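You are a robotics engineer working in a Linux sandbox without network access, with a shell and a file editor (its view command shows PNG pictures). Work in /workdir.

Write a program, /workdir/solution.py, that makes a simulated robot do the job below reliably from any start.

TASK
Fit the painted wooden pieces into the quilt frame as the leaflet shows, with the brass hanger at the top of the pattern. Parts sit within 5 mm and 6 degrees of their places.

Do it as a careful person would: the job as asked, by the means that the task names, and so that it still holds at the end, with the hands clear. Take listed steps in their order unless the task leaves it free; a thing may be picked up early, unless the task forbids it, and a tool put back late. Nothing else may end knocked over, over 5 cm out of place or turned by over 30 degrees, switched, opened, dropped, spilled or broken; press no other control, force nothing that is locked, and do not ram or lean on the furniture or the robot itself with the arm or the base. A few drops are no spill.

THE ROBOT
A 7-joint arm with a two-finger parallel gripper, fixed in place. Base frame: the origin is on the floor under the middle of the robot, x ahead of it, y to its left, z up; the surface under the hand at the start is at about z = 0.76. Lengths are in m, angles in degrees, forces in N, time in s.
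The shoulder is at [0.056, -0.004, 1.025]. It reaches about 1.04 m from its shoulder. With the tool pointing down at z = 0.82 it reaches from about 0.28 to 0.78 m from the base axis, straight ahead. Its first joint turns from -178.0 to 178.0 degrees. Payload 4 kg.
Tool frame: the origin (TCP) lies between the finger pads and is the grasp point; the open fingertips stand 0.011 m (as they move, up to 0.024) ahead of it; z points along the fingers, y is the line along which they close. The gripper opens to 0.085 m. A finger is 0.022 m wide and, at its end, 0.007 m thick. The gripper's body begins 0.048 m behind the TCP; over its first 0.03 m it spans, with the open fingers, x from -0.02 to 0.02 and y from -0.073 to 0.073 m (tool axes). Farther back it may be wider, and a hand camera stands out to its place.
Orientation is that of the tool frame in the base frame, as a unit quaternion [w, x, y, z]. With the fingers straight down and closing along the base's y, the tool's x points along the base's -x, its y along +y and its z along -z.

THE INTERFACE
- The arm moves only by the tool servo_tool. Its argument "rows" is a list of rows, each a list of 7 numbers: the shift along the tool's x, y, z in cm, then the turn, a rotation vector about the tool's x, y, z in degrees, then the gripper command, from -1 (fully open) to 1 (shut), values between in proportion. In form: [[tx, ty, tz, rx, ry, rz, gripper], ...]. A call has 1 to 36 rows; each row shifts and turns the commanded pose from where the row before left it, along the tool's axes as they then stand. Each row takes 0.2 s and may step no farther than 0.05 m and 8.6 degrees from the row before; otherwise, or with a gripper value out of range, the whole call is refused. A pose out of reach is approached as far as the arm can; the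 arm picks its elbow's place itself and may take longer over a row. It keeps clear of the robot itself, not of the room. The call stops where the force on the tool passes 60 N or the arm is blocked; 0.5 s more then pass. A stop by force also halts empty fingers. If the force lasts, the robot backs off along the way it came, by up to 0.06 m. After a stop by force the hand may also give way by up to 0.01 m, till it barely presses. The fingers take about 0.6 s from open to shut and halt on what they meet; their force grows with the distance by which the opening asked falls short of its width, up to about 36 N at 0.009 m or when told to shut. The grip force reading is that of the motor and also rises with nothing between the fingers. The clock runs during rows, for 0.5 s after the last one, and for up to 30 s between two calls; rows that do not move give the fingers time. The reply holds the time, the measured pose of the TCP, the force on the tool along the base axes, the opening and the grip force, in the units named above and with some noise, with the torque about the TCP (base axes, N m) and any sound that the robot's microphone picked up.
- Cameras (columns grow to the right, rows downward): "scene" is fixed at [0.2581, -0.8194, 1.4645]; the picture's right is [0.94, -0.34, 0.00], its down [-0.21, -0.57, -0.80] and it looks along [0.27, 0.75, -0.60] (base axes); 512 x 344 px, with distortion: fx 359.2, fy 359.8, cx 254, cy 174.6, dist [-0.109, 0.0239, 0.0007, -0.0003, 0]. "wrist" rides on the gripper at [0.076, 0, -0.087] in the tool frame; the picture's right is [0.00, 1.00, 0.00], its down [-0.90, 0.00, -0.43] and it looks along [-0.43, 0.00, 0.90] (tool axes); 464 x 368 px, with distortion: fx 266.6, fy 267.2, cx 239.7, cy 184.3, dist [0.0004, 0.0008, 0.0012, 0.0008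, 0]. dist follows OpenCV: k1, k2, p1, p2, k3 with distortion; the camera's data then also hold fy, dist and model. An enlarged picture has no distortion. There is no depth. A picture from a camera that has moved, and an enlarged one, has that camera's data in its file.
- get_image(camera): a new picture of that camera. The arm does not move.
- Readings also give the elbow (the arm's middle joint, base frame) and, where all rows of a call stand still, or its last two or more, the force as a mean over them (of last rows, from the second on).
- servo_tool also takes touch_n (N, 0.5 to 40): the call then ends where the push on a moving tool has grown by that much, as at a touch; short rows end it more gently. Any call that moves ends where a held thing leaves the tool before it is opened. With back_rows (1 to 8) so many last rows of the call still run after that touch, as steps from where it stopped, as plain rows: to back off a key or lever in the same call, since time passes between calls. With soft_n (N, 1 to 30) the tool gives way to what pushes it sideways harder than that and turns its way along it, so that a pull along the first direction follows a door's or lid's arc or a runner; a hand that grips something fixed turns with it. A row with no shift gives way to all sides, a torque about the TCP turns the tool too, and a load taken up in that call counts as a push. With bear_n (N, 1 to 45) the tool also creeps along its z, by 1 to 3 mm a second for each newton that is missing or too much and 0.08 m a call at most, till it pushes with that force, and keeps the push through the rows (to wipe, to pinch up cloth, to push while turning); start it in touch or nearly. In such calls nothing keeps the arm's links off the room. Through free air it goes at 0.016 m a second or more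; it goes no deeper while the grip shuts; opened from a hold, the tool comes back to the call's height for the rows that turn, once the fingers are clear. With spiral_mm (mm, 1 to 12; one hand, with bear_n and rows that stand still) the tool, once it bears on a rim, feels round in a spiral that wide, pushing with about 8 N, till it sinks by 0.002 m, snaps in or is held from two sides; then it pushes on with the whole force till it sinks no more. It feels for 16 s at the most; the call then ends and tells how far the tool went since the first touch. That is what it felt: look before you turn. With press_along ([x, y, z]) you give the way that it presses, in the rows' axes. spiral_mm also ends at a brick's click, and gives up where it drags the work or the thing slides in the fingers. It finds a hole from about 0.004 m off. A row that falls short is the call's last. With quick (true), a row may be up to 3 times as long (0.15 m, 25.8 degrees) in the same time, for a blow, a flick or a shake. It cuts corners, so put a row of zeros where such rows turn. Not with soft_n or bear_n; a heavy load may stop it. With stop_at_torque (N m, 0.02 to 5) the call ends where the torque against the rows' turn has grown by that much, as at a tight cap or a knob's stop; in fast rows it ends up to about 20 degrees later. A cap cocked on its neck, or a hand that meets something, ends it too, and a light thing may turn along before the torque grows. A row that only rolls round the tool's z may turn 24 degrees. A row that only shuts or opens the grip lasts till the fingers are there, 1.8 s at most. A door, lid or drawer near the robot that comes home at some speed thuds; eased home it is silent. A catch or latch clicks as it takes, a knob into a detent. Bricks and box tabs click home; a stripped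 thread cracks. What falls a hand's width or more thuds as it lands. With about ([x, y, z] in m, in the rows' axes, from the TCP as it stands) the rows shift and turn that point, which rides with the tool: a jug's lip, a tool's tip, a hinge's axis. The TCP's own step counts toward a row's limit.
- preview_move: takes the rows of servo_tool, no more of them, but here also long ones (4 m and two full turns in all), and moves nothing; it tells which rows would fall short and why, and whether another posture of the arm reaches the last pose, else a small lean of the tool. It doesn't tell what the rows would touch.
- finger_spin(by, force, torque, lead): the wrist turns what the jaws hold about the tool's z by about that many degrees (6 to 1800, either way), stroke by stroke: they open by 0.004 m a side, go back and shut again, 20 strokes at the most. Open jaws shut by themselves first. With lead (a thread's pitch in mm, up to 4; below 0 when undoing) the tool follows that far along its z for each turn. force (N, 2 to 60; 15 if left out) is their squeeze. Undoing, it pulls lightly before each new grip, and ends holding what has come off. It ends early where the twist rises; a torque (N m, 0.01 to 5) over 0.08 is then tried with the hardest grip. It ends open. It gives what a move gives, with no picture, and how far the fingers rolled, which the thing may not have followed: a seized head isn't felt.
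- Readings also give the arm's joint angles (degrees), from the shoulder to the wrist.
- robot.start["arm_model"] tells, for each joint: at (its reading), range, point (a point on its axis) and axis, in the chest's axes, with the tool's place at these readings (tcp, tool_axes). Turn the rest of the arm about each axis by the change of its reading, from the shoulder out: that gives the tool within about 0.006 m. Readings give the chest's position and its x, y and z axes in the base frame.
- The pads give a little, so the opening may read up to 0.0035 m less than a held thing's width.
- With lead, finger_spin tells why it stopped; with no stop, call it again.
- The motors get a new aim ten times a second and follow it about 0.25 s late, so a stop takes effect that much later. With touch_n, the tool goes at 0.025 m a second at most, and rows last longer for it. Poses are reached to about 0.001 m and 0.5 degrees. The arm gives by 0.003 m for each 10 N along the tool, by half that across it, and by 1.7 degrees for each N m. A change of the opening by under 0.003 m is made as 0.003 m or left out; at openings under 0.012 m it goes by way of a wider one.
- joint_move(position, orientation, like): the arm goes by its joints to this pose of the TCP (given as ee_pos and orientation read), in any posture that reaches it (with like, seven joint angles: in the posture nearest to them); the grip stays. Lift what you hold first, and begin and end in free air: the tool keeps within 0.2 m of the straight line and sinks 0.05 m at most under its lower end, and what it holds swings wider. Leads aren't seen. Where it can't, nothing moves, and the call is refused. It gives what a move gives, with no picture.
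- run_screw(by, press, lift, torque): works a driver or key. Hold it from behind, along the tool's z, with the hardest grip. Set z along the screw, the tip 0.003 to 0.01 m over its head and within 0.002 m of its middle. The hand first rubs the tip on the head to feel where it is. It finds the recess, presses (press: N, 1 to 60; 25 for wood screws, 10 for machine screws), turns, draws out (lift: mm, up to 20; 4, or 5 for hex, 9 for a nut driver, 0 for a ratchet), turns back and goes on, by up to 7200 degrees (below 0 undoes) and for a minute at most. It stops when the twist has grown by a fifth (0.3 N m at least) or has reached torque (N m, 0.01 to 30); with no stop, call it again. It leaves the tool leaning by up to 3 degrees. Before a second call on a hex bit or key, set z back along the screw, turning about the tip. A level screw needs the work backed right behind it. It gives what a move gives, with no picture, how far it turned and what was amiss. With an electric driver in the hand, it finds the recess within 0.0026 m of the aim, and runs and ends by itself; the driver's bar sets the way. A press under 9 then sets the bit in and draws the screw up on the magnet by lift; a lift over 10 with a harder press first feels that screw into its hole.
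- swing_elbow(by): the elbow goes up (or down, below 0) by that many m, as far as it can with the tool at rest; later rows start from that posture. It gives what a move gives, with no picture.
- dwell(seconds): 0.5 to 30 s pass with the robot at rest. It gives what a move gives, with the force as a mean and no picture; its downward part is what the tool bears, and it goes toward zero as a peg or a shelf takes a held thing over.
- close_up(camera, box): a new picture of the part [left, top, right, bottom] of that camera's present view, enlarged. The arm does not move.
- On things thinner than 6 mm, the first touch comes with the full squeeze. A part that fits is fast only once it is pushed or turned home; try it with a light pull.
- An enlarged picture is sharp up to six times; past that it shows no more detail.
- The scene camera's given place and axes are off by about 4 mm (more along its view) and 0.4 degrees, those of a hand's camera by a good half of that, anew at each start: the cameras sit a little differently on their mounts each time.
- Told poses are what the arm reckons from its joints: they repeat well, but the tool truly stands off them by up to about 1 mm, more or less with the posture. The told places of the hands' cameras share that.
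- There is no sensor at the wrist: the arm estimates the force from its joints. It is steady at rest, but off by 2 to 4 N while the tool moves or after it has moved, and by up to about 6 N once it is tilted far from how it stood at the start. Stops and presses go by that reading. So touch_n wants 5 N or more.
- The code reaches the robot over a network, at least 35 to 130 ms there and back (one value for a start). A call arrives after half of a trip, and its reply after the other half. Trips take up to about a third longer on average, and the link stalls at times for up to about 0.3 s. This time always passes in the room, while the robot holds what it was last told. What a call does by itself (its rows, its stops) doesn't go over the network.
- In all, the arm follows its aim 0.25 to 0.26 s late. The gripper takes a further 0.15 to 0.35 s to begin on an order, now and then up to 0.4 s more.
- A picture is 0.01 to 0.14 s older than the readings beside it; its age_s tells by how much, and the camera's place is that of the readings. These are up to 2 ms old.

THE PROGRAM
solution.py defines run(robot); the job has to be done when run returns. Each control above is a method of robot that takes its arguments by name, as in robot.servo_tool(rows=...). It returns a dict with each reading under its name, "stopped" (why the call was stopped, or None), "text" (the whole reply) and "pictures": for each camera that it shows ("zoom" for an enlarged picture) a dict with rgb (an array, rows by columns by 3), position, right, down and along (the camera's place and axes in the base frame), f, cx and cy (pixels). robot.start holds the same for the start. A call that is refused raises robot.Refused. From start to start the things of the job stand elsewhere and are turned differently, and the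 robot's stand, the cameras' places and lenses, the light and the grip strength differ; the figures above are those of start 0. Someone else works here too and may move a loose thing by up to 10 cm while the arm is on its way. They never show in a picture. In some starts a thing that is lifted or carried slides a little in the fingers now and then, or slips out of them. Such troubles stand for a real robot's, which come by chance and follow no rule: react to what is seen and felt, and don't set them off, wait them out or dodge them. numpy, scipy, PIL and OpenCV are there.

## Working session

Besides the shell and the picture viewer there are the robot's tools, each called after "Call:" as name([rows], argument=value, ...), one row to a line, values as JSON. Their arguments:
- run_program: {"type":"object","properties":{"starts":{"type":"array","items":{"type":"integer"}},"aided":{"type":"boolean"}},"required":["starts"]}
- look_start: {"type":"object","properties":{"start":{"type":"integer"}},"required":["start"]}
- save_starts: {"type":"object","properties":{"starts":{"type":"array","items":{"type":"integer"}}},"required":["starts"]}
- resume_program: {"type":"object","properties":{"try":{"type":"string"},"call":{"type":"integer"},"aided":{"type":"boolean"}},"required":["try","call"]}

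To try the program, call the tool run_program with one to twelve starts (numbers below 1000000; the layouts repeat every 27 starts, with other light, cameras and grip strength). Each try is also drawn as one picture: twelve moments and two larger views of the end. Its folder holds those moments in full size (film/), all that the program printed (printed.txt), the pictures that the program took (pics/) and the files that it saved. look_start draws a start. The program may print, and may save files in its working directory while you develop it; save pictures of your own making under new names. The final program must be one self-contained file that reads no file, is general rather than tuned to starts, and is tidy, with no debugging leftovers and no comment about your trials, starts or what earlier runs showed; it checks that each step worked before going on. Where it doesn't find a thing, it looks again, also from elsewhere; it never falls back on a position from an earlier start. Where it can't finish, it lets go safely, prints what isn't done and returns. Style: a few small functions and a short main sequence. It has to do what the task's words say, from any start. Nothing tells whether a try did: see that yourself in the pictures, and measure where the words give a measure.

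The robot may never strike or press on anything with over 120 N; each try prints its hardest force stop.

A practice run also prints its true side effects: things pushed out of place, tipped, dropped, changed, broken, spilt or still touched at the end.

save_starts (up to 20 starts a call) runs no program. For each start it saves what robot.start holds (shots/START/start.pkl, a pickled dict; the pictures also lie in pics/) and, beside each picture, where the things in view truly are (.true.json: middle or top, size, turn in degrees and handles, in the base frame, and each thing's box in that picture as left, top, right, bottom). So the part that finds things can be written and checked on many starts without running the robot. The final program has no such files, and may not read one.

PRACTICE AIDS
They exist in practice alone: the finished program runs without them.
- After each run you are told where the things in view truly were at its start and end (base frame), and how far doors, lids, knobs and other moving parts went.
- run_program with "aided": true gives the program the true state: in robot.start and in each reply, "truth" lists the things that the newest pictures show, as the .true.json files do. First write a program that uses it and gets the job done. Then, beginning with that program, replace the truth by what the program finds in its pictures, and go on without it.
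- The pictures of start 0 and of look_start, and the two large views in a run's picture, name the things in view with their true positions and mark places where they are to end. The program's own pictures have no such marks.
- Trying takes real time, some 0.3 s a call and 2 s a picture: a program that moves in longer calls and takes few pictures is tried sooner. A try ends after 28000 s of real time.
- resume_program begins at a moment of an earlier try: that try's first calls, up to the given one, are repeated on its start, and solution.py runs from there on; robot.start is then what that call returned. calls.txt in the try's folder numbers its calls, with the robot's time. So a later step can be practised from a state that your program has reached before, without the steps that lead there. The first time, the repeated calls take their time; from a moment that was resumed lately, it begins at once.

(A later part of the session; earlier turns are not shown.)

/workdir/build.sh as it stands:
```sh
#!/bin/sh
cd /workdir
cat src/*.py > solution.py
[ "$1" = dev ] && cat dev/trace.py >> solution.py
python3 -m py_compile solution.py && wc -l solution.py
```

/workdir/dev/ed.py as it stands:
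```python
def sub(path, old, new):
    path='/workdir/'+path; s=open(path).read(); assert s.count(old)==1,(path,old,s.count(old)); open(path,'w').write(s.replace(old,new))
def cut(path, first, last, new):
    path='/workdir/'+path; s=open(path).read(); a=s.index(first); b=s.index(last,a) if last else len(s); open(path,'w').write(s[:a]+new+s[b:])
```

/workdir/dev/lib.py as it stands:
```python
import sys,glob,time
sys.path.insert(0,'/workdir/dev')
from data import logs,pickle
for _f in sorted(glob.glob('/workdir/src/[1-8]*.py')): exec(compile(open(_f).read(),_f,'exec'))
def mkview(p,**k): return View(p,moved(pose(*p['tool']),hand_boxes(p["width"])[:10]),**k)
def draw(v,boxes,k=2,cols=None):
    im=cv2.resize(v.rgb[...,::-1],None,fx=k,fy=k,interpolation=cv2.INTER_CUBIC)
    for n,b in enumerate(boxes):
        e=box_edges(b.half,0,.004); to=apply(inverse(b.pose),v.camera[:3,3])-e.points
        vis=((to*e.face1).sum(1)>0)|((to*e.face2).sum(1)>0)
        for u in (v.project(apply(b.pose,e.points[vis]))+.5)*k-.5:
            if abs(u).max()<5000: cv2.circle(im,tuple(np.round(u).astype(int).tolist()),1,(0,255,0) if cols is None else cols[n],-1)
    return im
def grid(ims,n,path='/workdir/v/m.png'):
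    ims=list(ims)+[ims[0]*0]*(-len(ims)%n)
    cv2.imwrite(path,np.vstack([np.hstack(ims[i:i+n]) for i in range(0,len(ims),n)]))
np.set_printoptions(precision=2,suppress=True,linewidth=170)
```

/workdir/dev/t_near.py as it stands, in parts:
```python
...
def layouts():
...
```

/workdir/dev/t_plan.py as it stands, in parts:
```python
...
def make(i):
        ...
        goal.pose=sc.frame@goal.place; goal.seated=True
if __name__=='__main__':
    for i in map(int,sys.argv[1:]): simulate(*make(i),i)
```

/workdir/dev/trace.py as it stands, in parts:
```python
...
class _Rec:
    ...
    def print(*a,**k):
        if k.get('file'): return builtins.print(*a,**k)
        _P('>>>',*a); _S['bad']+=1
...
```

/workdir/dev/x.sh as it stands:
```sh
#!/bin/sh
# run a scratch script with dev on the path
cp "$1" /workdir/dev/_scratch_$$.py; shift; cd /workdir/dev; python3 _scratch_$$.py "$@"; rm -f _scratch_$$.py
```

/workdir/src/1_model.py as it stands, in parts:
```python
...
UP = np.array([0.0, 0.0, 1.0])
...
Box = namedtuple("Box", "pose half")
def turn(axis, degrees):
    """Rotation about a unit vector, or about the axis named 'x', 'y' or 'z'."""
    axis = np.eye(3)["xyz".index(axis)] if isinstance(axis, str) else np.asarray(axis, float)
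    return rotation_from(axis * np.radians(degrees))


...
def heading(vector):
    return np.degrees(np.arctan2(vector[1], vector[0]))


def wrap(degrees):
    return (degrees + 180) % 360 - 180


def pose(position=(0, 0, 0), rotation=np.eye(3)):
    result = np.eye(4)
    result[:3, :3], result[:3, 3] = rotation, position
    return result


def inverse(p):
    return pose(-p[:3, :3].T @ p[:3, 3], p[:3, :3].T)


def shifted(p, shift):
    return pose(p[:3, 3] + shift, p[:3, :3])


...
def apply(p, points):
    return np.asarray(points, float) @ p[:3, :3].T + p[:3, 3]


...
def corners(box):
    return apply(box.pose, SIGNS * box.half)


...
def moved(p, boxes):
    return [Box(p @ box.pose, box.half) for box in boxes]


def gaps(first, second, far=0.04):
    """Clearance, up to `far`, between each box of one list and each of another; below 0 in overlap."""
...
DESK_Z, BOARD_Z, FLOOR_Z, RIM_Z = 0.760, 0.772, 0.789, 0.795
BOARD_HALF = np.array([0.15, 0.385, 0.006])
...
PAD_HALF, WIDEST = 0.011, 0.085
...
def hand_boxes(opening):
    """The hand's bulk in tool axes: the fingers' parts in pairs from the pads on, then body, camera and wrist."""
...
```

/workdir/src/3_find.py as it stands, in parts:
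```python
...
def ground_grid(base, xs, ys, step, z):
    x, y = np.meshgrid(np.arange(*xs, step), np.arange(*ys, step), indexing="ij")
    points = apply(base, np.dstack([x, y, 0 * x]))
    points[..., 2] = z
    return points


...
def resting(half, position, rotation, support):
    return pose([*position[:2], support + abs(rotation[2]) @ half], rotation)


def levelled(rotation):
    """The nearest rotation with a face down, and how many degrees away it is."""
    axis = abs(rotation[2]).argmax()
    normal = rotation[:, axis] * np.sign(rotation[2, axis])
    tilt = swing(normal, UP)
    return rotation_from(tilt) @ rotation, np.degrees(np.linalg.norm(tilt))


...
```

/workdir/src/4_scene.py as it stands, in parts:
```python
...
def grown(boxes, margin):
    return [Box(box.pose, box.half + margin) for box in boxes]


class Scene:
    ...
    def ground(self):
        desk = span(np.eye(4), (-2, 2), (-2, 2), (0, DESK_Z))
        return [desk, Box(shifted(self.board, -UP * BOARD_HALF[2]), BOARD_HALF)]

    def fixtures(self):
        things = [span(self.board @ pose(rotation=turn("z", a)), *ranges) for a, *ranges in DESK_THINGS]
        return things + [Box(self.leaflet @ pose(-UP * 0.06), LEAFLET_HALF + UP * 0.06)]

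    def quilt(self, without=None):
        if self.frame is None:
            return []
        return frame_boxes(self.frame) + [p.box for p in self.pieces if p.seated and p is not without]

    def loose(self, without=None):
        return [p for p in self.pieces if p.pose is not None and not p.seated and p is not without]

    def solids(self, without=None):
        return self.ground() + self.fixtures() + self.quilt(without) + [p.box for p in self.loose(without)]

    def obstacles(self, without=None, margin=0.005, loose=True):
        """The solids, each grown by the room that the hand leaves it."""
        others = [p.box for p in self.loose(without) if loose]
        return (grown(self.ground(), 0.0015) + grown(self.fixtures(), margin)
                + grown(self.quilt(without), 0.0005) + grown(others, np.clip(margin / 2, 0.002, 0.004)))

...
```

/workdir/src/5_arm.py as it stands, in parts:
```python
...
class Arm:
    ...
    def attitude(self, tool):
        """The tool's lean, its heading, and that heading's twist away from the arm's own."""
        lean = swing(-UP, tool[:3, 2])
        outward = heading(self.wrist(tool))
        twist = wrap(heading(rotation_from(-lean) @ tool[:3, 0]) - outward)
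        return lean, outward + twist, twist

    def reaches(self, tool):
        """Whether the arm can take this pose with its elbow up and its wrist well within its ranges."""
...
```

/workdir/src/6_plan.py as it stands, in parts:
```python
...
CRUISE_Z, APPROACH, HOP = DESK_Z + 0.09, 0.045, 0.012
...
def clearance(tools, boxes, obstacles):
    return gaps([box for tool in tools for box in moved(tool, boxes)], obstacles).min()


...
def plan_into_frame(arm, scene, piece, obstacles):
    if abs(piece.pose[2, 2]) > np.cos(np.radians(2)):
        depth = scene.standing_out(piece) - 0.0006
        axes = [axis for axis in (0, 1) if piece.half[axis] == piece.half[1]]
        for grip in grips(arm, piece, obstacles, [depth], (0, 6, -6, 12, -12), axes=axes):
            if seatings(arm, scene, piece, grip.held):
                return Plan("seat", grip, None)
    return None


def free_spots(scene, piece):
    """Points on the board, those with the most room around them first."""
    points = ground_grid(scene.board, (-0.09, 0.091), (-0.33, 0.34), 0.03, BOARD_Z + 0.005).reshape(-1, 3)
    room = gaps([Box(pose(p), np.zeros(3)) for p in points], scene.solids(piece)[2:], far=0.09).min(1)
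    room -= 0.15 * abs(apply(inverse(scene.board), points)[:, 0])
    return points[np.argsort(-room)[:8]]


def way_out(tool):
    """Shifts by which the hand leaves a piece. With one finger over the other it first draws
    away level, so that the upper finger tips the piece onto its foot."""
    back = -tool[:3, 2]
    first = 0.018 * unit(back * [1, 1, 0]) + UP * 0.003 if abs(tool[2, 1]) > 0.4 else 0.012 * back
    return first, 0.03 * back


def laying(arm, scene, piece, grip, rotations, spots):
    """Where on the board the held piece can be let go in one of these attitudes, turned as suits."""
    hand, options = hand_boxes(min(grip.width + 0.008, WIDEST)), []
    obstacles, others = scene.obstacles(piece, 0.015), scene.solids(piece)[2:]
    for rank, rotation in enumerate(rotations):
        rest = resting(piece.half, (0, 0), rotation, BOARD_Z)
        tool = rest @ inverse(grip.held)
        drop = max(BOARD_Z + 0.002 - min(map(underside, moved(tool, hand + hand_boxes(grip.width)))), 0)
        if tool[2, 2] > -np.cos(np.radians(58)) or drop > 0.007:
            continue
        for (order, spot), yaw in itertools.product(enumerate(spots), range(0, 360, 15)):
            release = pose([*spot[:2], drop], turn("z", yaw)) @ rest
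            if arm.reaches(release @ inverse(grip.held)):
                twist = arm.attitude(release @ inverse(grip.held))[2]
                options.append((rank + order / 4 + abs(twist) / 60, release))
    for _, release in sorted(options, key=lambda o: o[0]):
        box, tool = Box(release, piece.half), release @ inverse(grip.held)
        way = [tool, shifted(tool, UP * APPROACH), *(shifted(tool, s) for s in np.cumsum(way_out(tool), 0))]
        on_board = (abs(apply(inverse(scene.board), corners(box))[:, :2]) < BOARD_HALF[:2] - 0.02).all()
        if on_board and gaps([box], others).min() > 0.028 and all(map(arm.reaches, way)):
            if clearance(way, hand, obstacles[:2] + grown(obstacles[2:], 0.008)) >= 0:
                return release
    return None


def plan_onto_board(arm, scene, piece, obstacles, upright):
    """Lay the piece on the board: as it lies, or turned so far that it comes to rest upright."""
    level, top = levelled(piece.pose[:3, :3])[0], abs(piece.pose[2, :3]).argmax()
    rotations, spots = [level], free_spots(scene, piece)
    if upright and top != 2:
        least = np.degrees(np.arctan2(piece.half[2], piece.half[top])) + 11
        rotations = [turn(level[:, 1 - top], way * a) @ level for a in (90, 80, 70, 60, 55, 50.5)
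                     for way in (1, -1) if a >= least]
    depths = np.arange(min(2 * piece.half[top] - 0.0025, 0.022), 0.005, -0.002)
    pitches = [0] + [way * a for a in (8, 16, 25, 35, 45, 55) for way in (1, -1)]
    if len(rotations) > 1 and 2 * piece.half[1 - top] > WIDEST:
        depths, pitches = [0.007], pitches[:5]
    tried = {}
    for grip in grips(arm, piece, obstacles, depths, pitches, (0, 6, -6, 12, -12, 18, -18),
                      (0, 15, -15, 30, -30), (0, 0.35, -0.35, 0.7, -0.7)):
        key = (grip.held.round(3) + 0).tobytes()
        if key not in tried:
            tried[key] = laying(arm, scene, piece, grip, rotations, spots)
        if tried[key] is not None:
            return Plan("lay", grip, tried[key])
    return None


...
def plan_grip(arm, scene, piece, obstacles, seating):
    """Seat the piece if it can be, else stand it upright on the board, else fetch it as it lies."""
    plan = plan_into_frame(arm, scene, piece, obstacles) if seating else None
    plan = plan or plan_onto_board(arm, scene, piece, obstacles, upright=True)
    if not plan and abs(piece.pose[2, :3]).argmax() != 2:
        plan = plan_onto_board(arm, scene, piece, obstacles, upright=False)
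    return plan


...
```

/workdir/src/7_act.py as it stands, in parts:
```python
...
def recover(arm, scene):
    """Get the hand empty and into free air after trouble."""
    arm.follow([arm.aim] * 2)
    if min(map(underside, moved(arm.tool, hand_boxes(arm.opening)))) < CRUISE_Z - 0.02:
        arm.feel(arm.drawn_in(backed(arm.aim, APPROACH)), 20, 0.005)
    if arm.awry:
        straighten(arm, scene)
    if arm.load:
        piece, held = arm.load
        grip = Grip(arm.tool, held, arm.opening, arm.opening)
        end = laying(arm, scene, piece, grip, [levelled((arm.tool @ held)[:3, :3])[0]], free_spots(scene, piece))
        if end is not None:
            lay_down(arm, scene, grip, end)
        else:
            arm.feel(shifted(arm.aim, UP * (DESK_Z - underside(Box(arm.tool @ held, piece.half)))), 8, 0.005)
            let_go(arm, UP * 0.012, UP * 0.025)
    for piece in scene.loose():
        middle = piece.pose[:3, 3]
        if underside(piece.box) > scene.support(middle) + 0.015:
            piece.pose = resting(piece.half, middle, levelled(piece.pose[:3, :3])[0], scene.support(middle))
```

```bash
cd /workdir && cat > /tmp/e.py <<'E'
from ed import *
sub('src/6_plan.py',"""    pitches = [0] + [way * a for a in (8, 16, 25, 35, 45, 55) for way in (1, -1)]""",
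"""    pitches = [0] + [way * a for a in (8, 16, 22, 28, 35, 42, 50, 57) for way in (1, -1)]""")
sub('src/6_plan.py',"(0, 0.35, -0.35, 0.7, -0.7)):","(0, 0.35, -0.35, 0.7, -0.7, 0.85, -0.85)):")
sub('src/6_plan.py',"""def free_spots(scene, piece):
""","""def crowding(scene, piece):
    \"\"\"What a piece that is laid down keeps its distance from; more so from the tall things.\"\"\"
    return scene.solids(piece)[2:] + grown(scene.fixtures(), 0.035)


def free_spots(scene, piece):
""")
sub('src/6_plan.py',"for p in points], scene.solids(piece)[2:], far=0.09).min(1)","for p in points], crowding(scene, piece), far=0.09).min(1)")
sub('src/6_plan.py',"obstacles, others = scene.obstacles(piece, 0.015), scene.solids(piece)[2:]","obstacles, others = scene.obstacles(piece, 0.015), crowding(scene, piece)")
E
dev/x.sh /tmp/e.py && ./build.sh && cd dev && (timeout 550 python3 t_plan.py 0 1 2 3 4 5 6 7 8 9 10 11 12 13 > /tmp/p1.txt 2>&1 & timeout 550 python3 t_plan.py 14 15 16 17 18 19 20 21 22 23 24 25 26 > /tmp/p2.txt 2>&1; wait); cat /tmp/p1.txt /tmp/p2.txt | cut -c1-150
```

```text
1544 solution.py
0 long teal strip BLOCKER w26 lean0 mis0 tw-61 -> lean0 left0/0 drop0 off0 room27 5.7s
0 short brown strip  w0 lean21 mis0 tw-118 off6 room11 13.7s
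    drag [ -7.25 -29.11   0.  ]
0 short brown strip NO PLAN 20.3 [ 115.35 -237.22    7.  ] 0.0
1 short brown strip  w26 lean23 mis6 tw-70 -> lean22 left0/0 drop0 off75 room13 1.7s
2 long blue strip BLOCKER w26 lean0 mis0 tw-86 -> lean0 left0/0 drop-0 off0 room13 6.2s
2 short brown strip  w0 lean35 mis0 tw47 off10 room9 13.5s
    drag [-44.95   2.02   0.  ]
3 short brown strip  w26 lean42 mis0 tw-90 -> lean42 left0/0 drop0 off82 room9 1.6s
3 short yellow strip  w26 lean50 mis30 tw-69 -> lean40 left0/0 drop0 off24 room16 7.9s
4 short brown strip  w26 lean23 mis6 tw-65 -> lean22 left0/0 drop0 off75 room13 1.7s
5 short brown strip  w0 lean28 mis0 tw-48 off4 room9 10.8s
    drag [-11.94  43.39   0.  ]
5 short brown strip  w26 lean22 mis0 tw-93 -> lean22 left0/0 drop0 off63 room11 1.4s
5 red center block  w0 lean35 mis0 tw-34 off5 room5 18.3s
    drag [-18.2    8.28   0.  ]
5 red center block  w26 lean57 mis0 tw53 -> lean33 left0/0 drop0 off20 room10 2.0s
6 short brown strip  w26 lean12 mis12 tw-66 -> lean0 left0/0 drop0 off55 room11 1.2s
6 short yellow strip  w31 lean28 mis15 tw-44 -> lean28 left0/90 drop0 off15 room12 11.1s
7 short brown strip  w26 lean17 mis6 tw-65 -> lean16 left0/0 drop-0 off73 room13 1.4s
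8 short brown strip  w26 lean23 mis6 tw-65 -> lean22 left0/0 drop0 off75 room13 1.5s
9 short brown strip  w26 lean30 mis12 tw-55 -> lean28 left0/0 drop0 off77 room10 1.9s
9 short cream strip  w14 lean0 mis0 tw36 -> lean55 left35/35 drop3 off45 room40 3.7s
10 short brown strip  w26 lean25 mis12 tw-65 -> lean22 left0/0 drop0 off64 room5 5.7s
11 long teal strip BLOCKER w26 lean16 mis0 tw7 -> lean16 left0/0 drop0 off7 room16 5.0s
11 short brown strip  w0 lean21 mis0 tw-136 off6 room14 13.1s
    drag [ -6.91 -18.77   0.  ]
11 short brown strip  w26 lean10 mis6 tw107 -> lean8 left0/0 drop0 off70 room17 1.6s
12 red center block BLOCKER w26 lean0 mis0 tw-60 -> lean0 left0/0 drop0 off0 room30 5.5s
12 short brown strip  w0 lean21 mis0 tw-136 off6 room10 12.1s
    drag [-9.37  7.5   0.  ]
12 short brown strip NO PLAN 18.5 [ 113.77 -198.5     7.  ] 0.0
13 short brown strip  w26 lean17 mis6 tw-66 -> lean16 left0/0 drop0 off73 room8 6.4s
13 red center block  w40 lean43 mis32 tw-57 -> lean42 left0/90 drop0 off15 room9 8.5s
14 short brown strip  w26 lean50 mis0 tw-100 -> lean50 left0/0 drop0 off73 room15 2.1s
15 short brown strip  w26 lean42 mis0 tw80 -> lean42 left0/0 drop0 off82 room11 2.0s
16 short brown strip  w26 lean42 mis0 tw79 -> lean42 left0/0 drop0 off82 room11 1.9s
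17 short brown strip  w26 lean25 mis12 tw-58 -> lean22 left0/0 drop0 off64 room4 7.5s
17 red center block  w40 lean50 mis6 tw40 -> lean50 left0/90 drop0 off17 room9 7.4s
18 long blue strip BLOCKER w26 lean0 mis0 tw-64 -> lean0 left0/0 drop0 off0 room20 10.6s
18 short brown strip  w26 lean42 mis0 tw80 -> lean42 left0/0 drop0 off82 room11 1.8s
19 short brown strip  w26 lean23 mis6 tw-63 -> lean22 left0/0 drop0 off75 room13 1.6s
20 short brown strip  w26 lean17 mis6 tw-64 -> lean16 left0/0 drop0 off73 room8 6.9s
20 red center block  w26 lean33 mis35 tw-61 -> lean52 left10/10 drop0 off19 room5 14.1s
21 short brown strip  w26 lean16 mis0 tw98 -> lean16 left0/0 drop0 off34 room11 1.1s
22 red center block BLOCKER w26 lean0 mis0 tw12 -> lean0 left0/0 drop0 off0 room18 5.7s
22 short brown strip NO PLAN 18.2 [ 120.56 -209.55    7.  ] 0.0
23 short brown strip  w26 lean35 mis0 tw-94 -> lean35 left0/0 drop0 off80 room8 6.4s
23 red center block  w26 lean25 mis32 tw-22 -> lean48 left20/20 drop0 off10 room5 11.1s
24 short brown strip  w26 lean25 mis12 tw-63 -> lean22 left0/0 drop0 off64 room5 6.6s
25 short brown strip  w26 lean12 mis12 tw-84 -> lean0 left0/0 drop-0 off5 room17 1.0s
26 short brown strip  w26 lean42 mis6 tw-98 -> lean42 left0/0 drop0 off82 room12 6.6s
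```

```bash
cd /workdir && cat > dev/t_map.py <<'E'
from t_plan import *
COL=dict(brown=(40,70,120),cream=(220,235,240),blue=(200,90,30),orange=(30,130,240),teal=(170,170,20),yellow=(30,210,230),red=(30,30,220))
def draw(sc,title,S=560,win=(-.33,.36,-.62,.62)):
    im=np.full((int((win[1]-win[0])*S),int((win[3]-win[2])*S),3),(150,180,200),np.uint8)
    def poly(b,c,fill=True):
        q=apply(inverse(sc.board),corners(b)); px=np.c_[(win[3]-q[:,1])*S,(win[1]-q[:,0])*S].round().astype(np.int32); h=cv2.convexHull(px)
        if fill: cv2.fillConvexPoly(im,h,c)
        cv2.polylines(im,[h],True,(0,0,0),1)
    poly(sc.ground()[1],(150,150,150))
    for b in sc.quilt(): poly(b,(90,130,170))
    for p in sc.loose(): poly(p.box,COL[p.colour])
    for b in sc.fixtures(): poly(b,(0,0,0),False)
    cv2.putText(im,title,(5,20),0,.7,(0,0,255),2); return im
if __name__=='__main__':
    ims=[draw(make(int(i))[1],i) for i in sys.argv[1:]]
    while len(ims)%2: ims.append(ims[0]*0)
    cv2.imwrite('/workdir/v/m.png',np.vstack([np.hstack(ims[i:i+2]) for i in range(0,len(ims),2)]))
E
cd dev && python3 t_map.py 0 12 22 2 11 5 && echo ok
```

```text
ok
```

View /workdir/v/m.png

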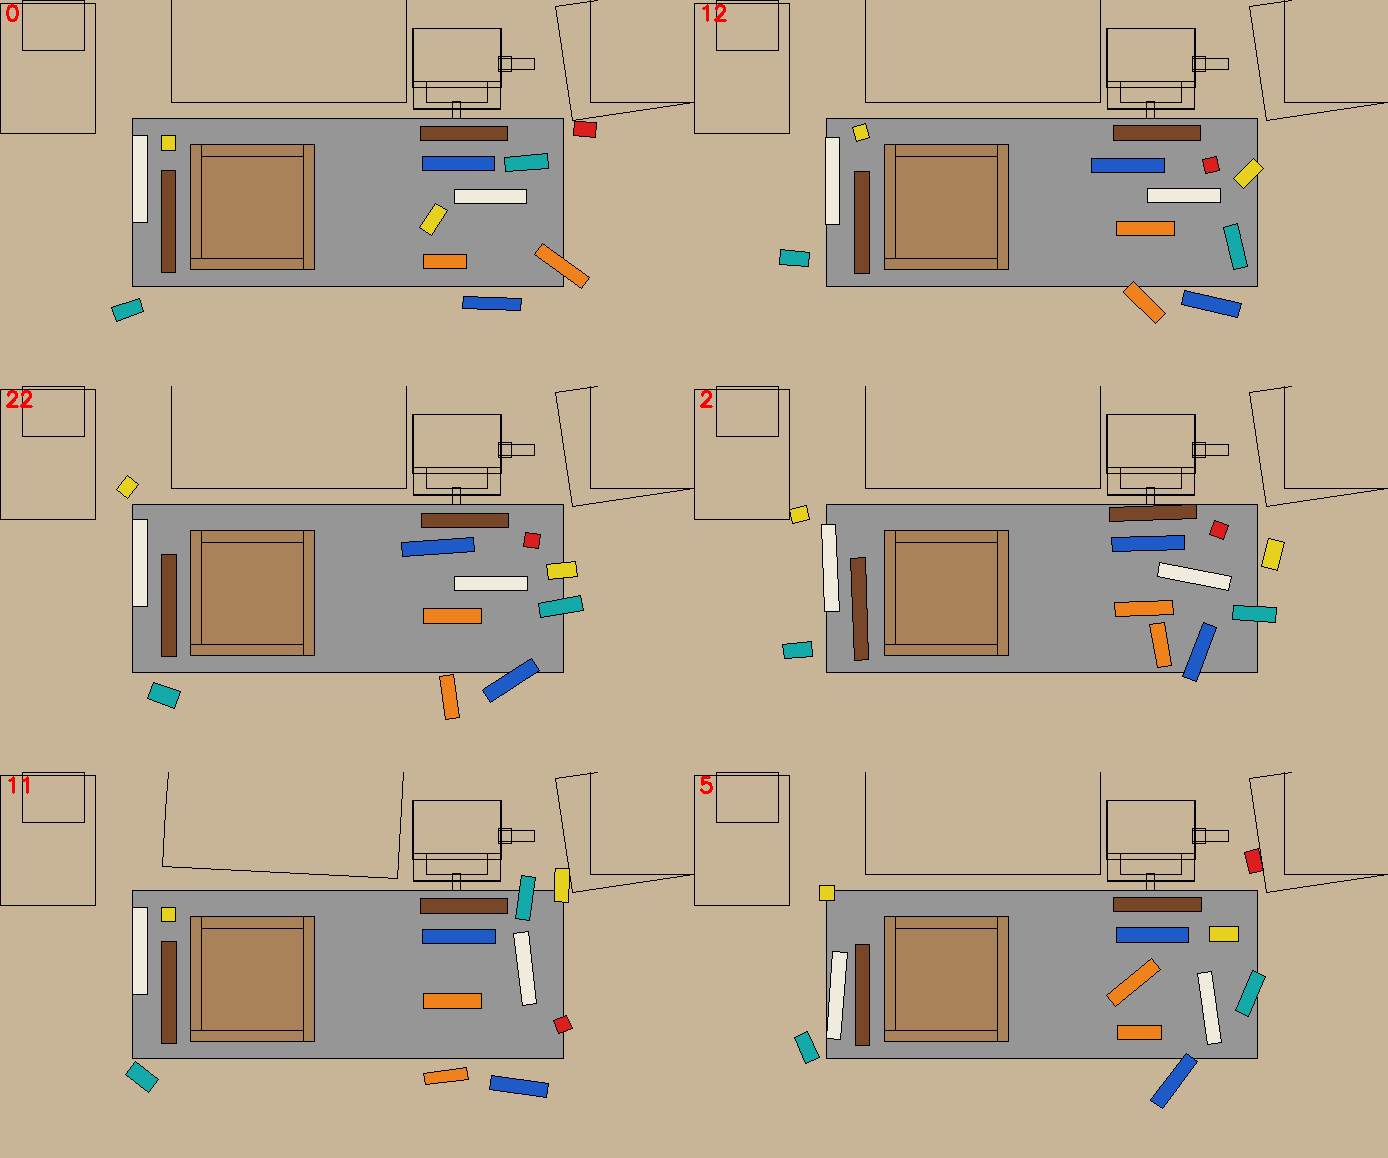

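```bash
cd /workdir && cat > /tmp/a.py <<'E'
from t_near import *
L=layouts()
print(L[0][1].keys())
for i in range(0,27,3):
    B,th=L[i]
    for k in th:
        if 'frame' in k or 'hanger' in k or 'tray' in k: print(i,k,apply(inverse(B),np.array(th[k]['centre']))*1e3,round(wrap(th[k]['yaw']-heading(B[:3,0])),1),th[k].get('size'))
    print('   board',B[:2,3]*1e3,heading(B[:3,0]))
E
dev/x.sh /tmp/a.py
```

```text
dict_keys(['red center block', 'short yellow strip', 'long yellow strip', 'short teal strip', 'long teal strip', 'short orange strip', 'long orange strip', 'short blue strip', 'long blue strip', 'short cream strip', 'long cream strip', 'short brown strip', 'long brown strip', 'grey project board', 'quilt frame'])
0 quilt frame [  8.18 170.36  11.  ] -90.0 [0.222, 0.256, 0.023]
   board [601.  -4.] -5.0
3 quilt frame [  7.26 170.59  11.  ] -90.0 [0.222, 0.256, 0.023]
   board [ 463. -434.] -39.0
6 quilt frame [  8.82 170.01  11.  ] -90.0 [0.222, 0.256, 0.023]
   board [619.  65.] 6.000000000000001
9 quilt frame [ 10.18 170.54  11.  ] -90.0 [0.222, 0.256, 0.023]
   board [609.   8.] -5.0
   board [600. 160.] 6.000000000000001
15 quilt frame [  9.81 169.9   11.  ] -90.0 [0.222, 0.256, 0.023]
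   board [610.  98.] 6.000000000000001
18 quilt frame [  9.97 169.85  11.  ] -90.0 [0.222, 0.256, 0.023]
   board [635.  51.] 1.0
21 quilt frame [  9.06 170.42  11.  ] -90.0 [0.222, 0.256, 0.023]
   board [613.   0.] -2.0
24 quilt frame [  9.93 169.76  11.  ] -90.0 [0.222, 0.256, 0.023]
   board [636. 118.] 2.0
```

```bash
cd /workdir && cat > /tmp/e.py <<'E'
from ed import *
cut('src/6_plan.py',"def crowding(scene, piece):","    return points[np.argsort(-room)[:8]]\n",'''def free_places(scene, piece, rotation, parking=False):
    """Shifts and turns that put the piece where it has room on the board, each with its cost.
    Roomy places are best; but a piece that is only parked goes well away, into a tight one."""
    others, places = scene.solids(piece)[2:] + grown(scene.fixtures(), 0.035), []
    points = ground_grid(scene.board, (-0.11, 0.11), (-0.345, 0.346), 0.015, 0).reshape(-1, 3)
    rest, half = resting(piece.half, (0, 0), rotation, BOARD_Z), piece.half
    waist = np.array([max(half[0] - 0.015, half[1]), *half[1:]])
    near = np.maximum(0.15 - np.linalg.norm((points - piece.pose[:3, 3])[:, :2], axis=1), 0)
    for yaw in range(0, 360, 15):
        moves = np.array([pose(point, turn("z", yaw)) for point in points])
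        room = gaps([Box(p, waist) for p in moves @ rest], others, far=0.06).min(1)
        local = inverse(scene.board) @ moves @ rest
        inside = (abs(local[:, :2, 3]) + abs(local[:, :2, :3]) @ half < BOARD_HALF[:2] - 0.012).all(1)
        cost = 50 * (room + near) if parking else 50 * (0.06 - room) + 10 * abs(local[:, 0, 3])
        cost[~inside | (room < 0.028)] = np.inf
        places += [(cost[i], moves[i]) for i in np.argsort(cost)[:24:3] if cost[i] < np.inf]
    return places
''')
cut('src/6_plan.py',"def laying(","    return None\n",'''def laying(arm, scene, piece, grip, rotations, places):
    """Where on the board the held piece can be let go in one of these attitudes, turned as suits."""
    hand, options = hand_boxes(min(grip.width + 0.008, WIDEST)), []
    obstacles = scene.obstacles(piece, 0.015)
    for rank, rotation in enumerate(rotations):
        rest = resting(piece.half, (0, 0), rotation, BOARD_Z)
        tool = rest @ inverse(grip.held)
        drop = max(BOARD_Z + 0.002 - min(map(underside, moved(tool, hand + hand_boxes(grip.width)))), 0)
        if tool[2, 2] > -np.cos(np.radians(58)) or drop > 0.007:
            continue
        for cost, move in places:
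            release = move @ shifted(tool, UP * drop)
            if arm.reaches(release):
                options.append((rank + cost + abs(arm.attitude(release)[2]) / 60, release))
    for _, tool in sorted(options, key=lambda o: o[0]):
        way = [tool, shifted(tool, UP * APPROACH), *(shifted(tool, s) for s in np.cumsum(way_out(tool), 0))]
        if all(map(arm.reaches, way)) and clearance(way, hand, obstacles[:2] + grown(obstacles[2:], 0.006)) >= 0:
            return tool @ grip.held
    return None
''')
sub('src/6_plan.py',"def plan_onto_board(arm, scene, piece, obstacles, upright):","def plan_onto_board(arm, scene, piece, obstacles, upright, parking):")
sub('src/6_plan.py',"rotations, spots = [level], free_spots(scene, piece)","rotations, places = [level], free_places(scene, piece, level, parking)")
sub('src/6_plan.py',"laying(arm, scene, piece, grip, rotations, spots)\n        if","laying(arm, scene, piece, grip, rotations, places)\n        if")
sub('src/6_plan.py',"obstacles, upright=True)","obstacles, upright=True, parking=not seating)")
sub('src/6_plan.py',"obstacles, upright=False)","obstacles, upright=False, parking=not seating)")
sub('src/7_act.py',"""        end = laying(arm, scene, piece, grip, [levelled((arm.tool @ held)[:3, :3])[0]], free_spots(scene, piece))
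""","""        level = levelled((arm.tool @ held)[:3, :3])[0]
        end = laying(arm, scene, piece, grip, [level], free_places(scene, piece, level))
""")
E
cat dev/ed.py; dev/x.sh /tmp/e.py && ./build.sh && cd dev && (timeout 550 python3 t_plan.py 0 1 2 3 4 5 6 7 8 9 10 11 12 13 > /tmp/p1.txt 2>&1 & timeout 550 python3 t_plan.py 14 15 16 17 18 19 20 21 22 23 24 25 26 > /tmp/p2.txt 2>&1; wait); cat /tmp/p1.txt /tmp/p2.txt | cut -c1-150
```

```text
def sub(path, old, new):
    path='/workdir/'+path; s=open(path).read(); assert s.count(old)==1,(path,old,s.count(old)); open(path,'w').write(s.replace(old,new))
def cut(path, first, last, new):
    path='/workdir/'+path; s=open(path).read(); a=s.index(first); b=s.index(last,a) if last else len(s); open(path,'w').write(s[:a]+new+s[b:])
1549 solution.py
0 long teal strip BLOCKER w26 lean0 mis0 tw-61 -> lean0 left0/0 drop0 off0 room27 6.7s
0 short brown strip  w26 lean30 mis12 tw-54 -> lean28 left0/0 drop0 off77 room10 2.3s
1 short brown strip  w26 lean23 mis6 tw-70 -> lean22 left0/0 drop0 off75 room13 1.9s
2 long blue strip BLOCKER w26 lean0 mis0 tw-86 -> lean0 left0/0 drop-0 off0 room13 6.7s
2 short brown strip  w26 lean28 mis0 tw76 -> lean28 left0/0 drop0 off77 room6 7.4s
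3 short brown strip  w26 lean42 mis0 tw-90 -> lean42 left0/0 drop0 off82 room9 2.0s
3 short yellow strip  w26 lean50 mis30 tw-69 -> lean40 left0/0 drop0 off24 room16 7.2s
4 short brown strip  w26 lean23 mis6 tw-65 -> lean22 left0/0 drop-0 off75 room13 1.8s
5 short brown strip  w26 lean35 mis0 tw-96 -> lean35 left0/0 drop0 off80 room8 6.5s
5 red center block  w0 lean35 mis0 tw-34 off5 room5 17.7s
    drag [-18.2    8.28   0.  ]
5 red center block  w26 lean57 mis0 tw53 -> lean33 left0/0 drop0 off20 room10 2.1s
6 short brown strip  w26 lean12 mis12 tw-66 -> lean0 left0/0 drop0 off55 room11 1.5s
6 short yellow strip  w31 lean28 mis15 tw-44 -> lean28 left0/90 drop0 off15 room12 11.1s
7 short brown strip  w26 lean17 mis6 tw-65 -> lean16 left0/0 drop0 off73 room13 1.9s
8 short brown strip  w26 lean23 mis6 tw-65 -> lean22 left0/0 drop-0 off75 room13 2.0s
9 short brown strip  w26 lean42 mis0 tw-102 -> lean42 left0/0 drop0 off82 room11 2.4s
10 short brown strip  w26 lean25 mis12 tw-65 -> lean22 left0/0 drop0 off64 room5 7.3s
11 short brown strip  w26 lean50 mis6 tw-114 -> lean50 left0/0 drop0 off84 room12 2.7s
12 short brown strip  w26 lean42 mis0 tw75 -> lean42 left0/0 drop0 off82 room9 2.3s
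13 short brown strip  w26 lean30 mis12 tw-58 -> lean28 left0/0 drop0 off77 room10 2.4s
13 red center block  w40 lean43 mis32 tw-57 -> lean42 left0/90 drop0 off15 room9 9.5s
14 short brown strip  w26 lean42 mis0 tw-98 -> lean42 left0/0 drop0 off82 room17 2.4s
15 short brown strip  w26 lean42 mis0 tw80 -> lean42 left0/0 drop0 off82 room11 2.4s
16 short brown strip  w26 lean42 mis0 tw79 -> lean42 left0/0 drop0 off82 room11 2.5s
17 short brown strip  w26 lean42 mis0 tw80 -> lean42 left0/0 drop0 off82 room12 2.4s
17 red center block  w40 lean50 mis6 tw40 -> lean50 left0/90 drop0 off17 room9 7.9s
18 short brown strip  w26 lean42 mis0 tw80 -> lean42 left0/0 drop0 off82 room11 2.1s
19 short brown strip  w26 lean23 mis6 tw-63 -> lean22 left0/0 drop0 off75 room13 2.1s
20 short brown strip  w26 lean42 mis0 tw-102 -> lean42 left0/0 drop0 off82 room9 2.4s
20 red center block  w26 lean33 mis35 tw-61 -> lean52 left10/10 drop0 off19 room5 13.7s
21 short brown strip  w26 lean16 mis0 tw98 -> lean16 left0/0 drop0 off34 room11 1.4s
22 red center block BLOCKER w26 lean0 mis0 tw12 -> lean0 left0/0 drop0 off0 room18 6.4s
22 short brown strip  w26 lean23 mis6 tw-64 -> lean22 left0/0 drop-0 off75 room14 2.0s
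23 short brown strip  w26 lean50 mis0 tw-100 -> lean50 left0/0 drop0 off84 room9 2.2s
23 red center block  w26 lean25 mis32 tw-22 -> lean48 left20/20 drop0 off10 room5 11.2s
24 short brown strip  w26 lean50 mis6 tw-110 -> lean50 left0/0 drop0 off84 room12 2.5s
25 short brown strip  w26 lean12 mis12 tw-84 -> lean0 left0/0 drop-0 off5 room17 1.5s
26 short brown strip  w26 lean42 mis0 tw-96 -> lean42 left0/0 drop0 off82 room12 2.2s
```

```bash
cd /workdir && cat > /tmp/e.py <<'E'
from ed import *
sub('src/6_plan.py',"    return places\n    return points[np.argsort(-room)[:8]]\n","    return places\n")
sub('src/6_plan.py',"    return None\n    return None\n","    return None\n")
E
dev/x.sh /tmp/e.py && ./build.sh dev
```

```text
1629 solution.py
```

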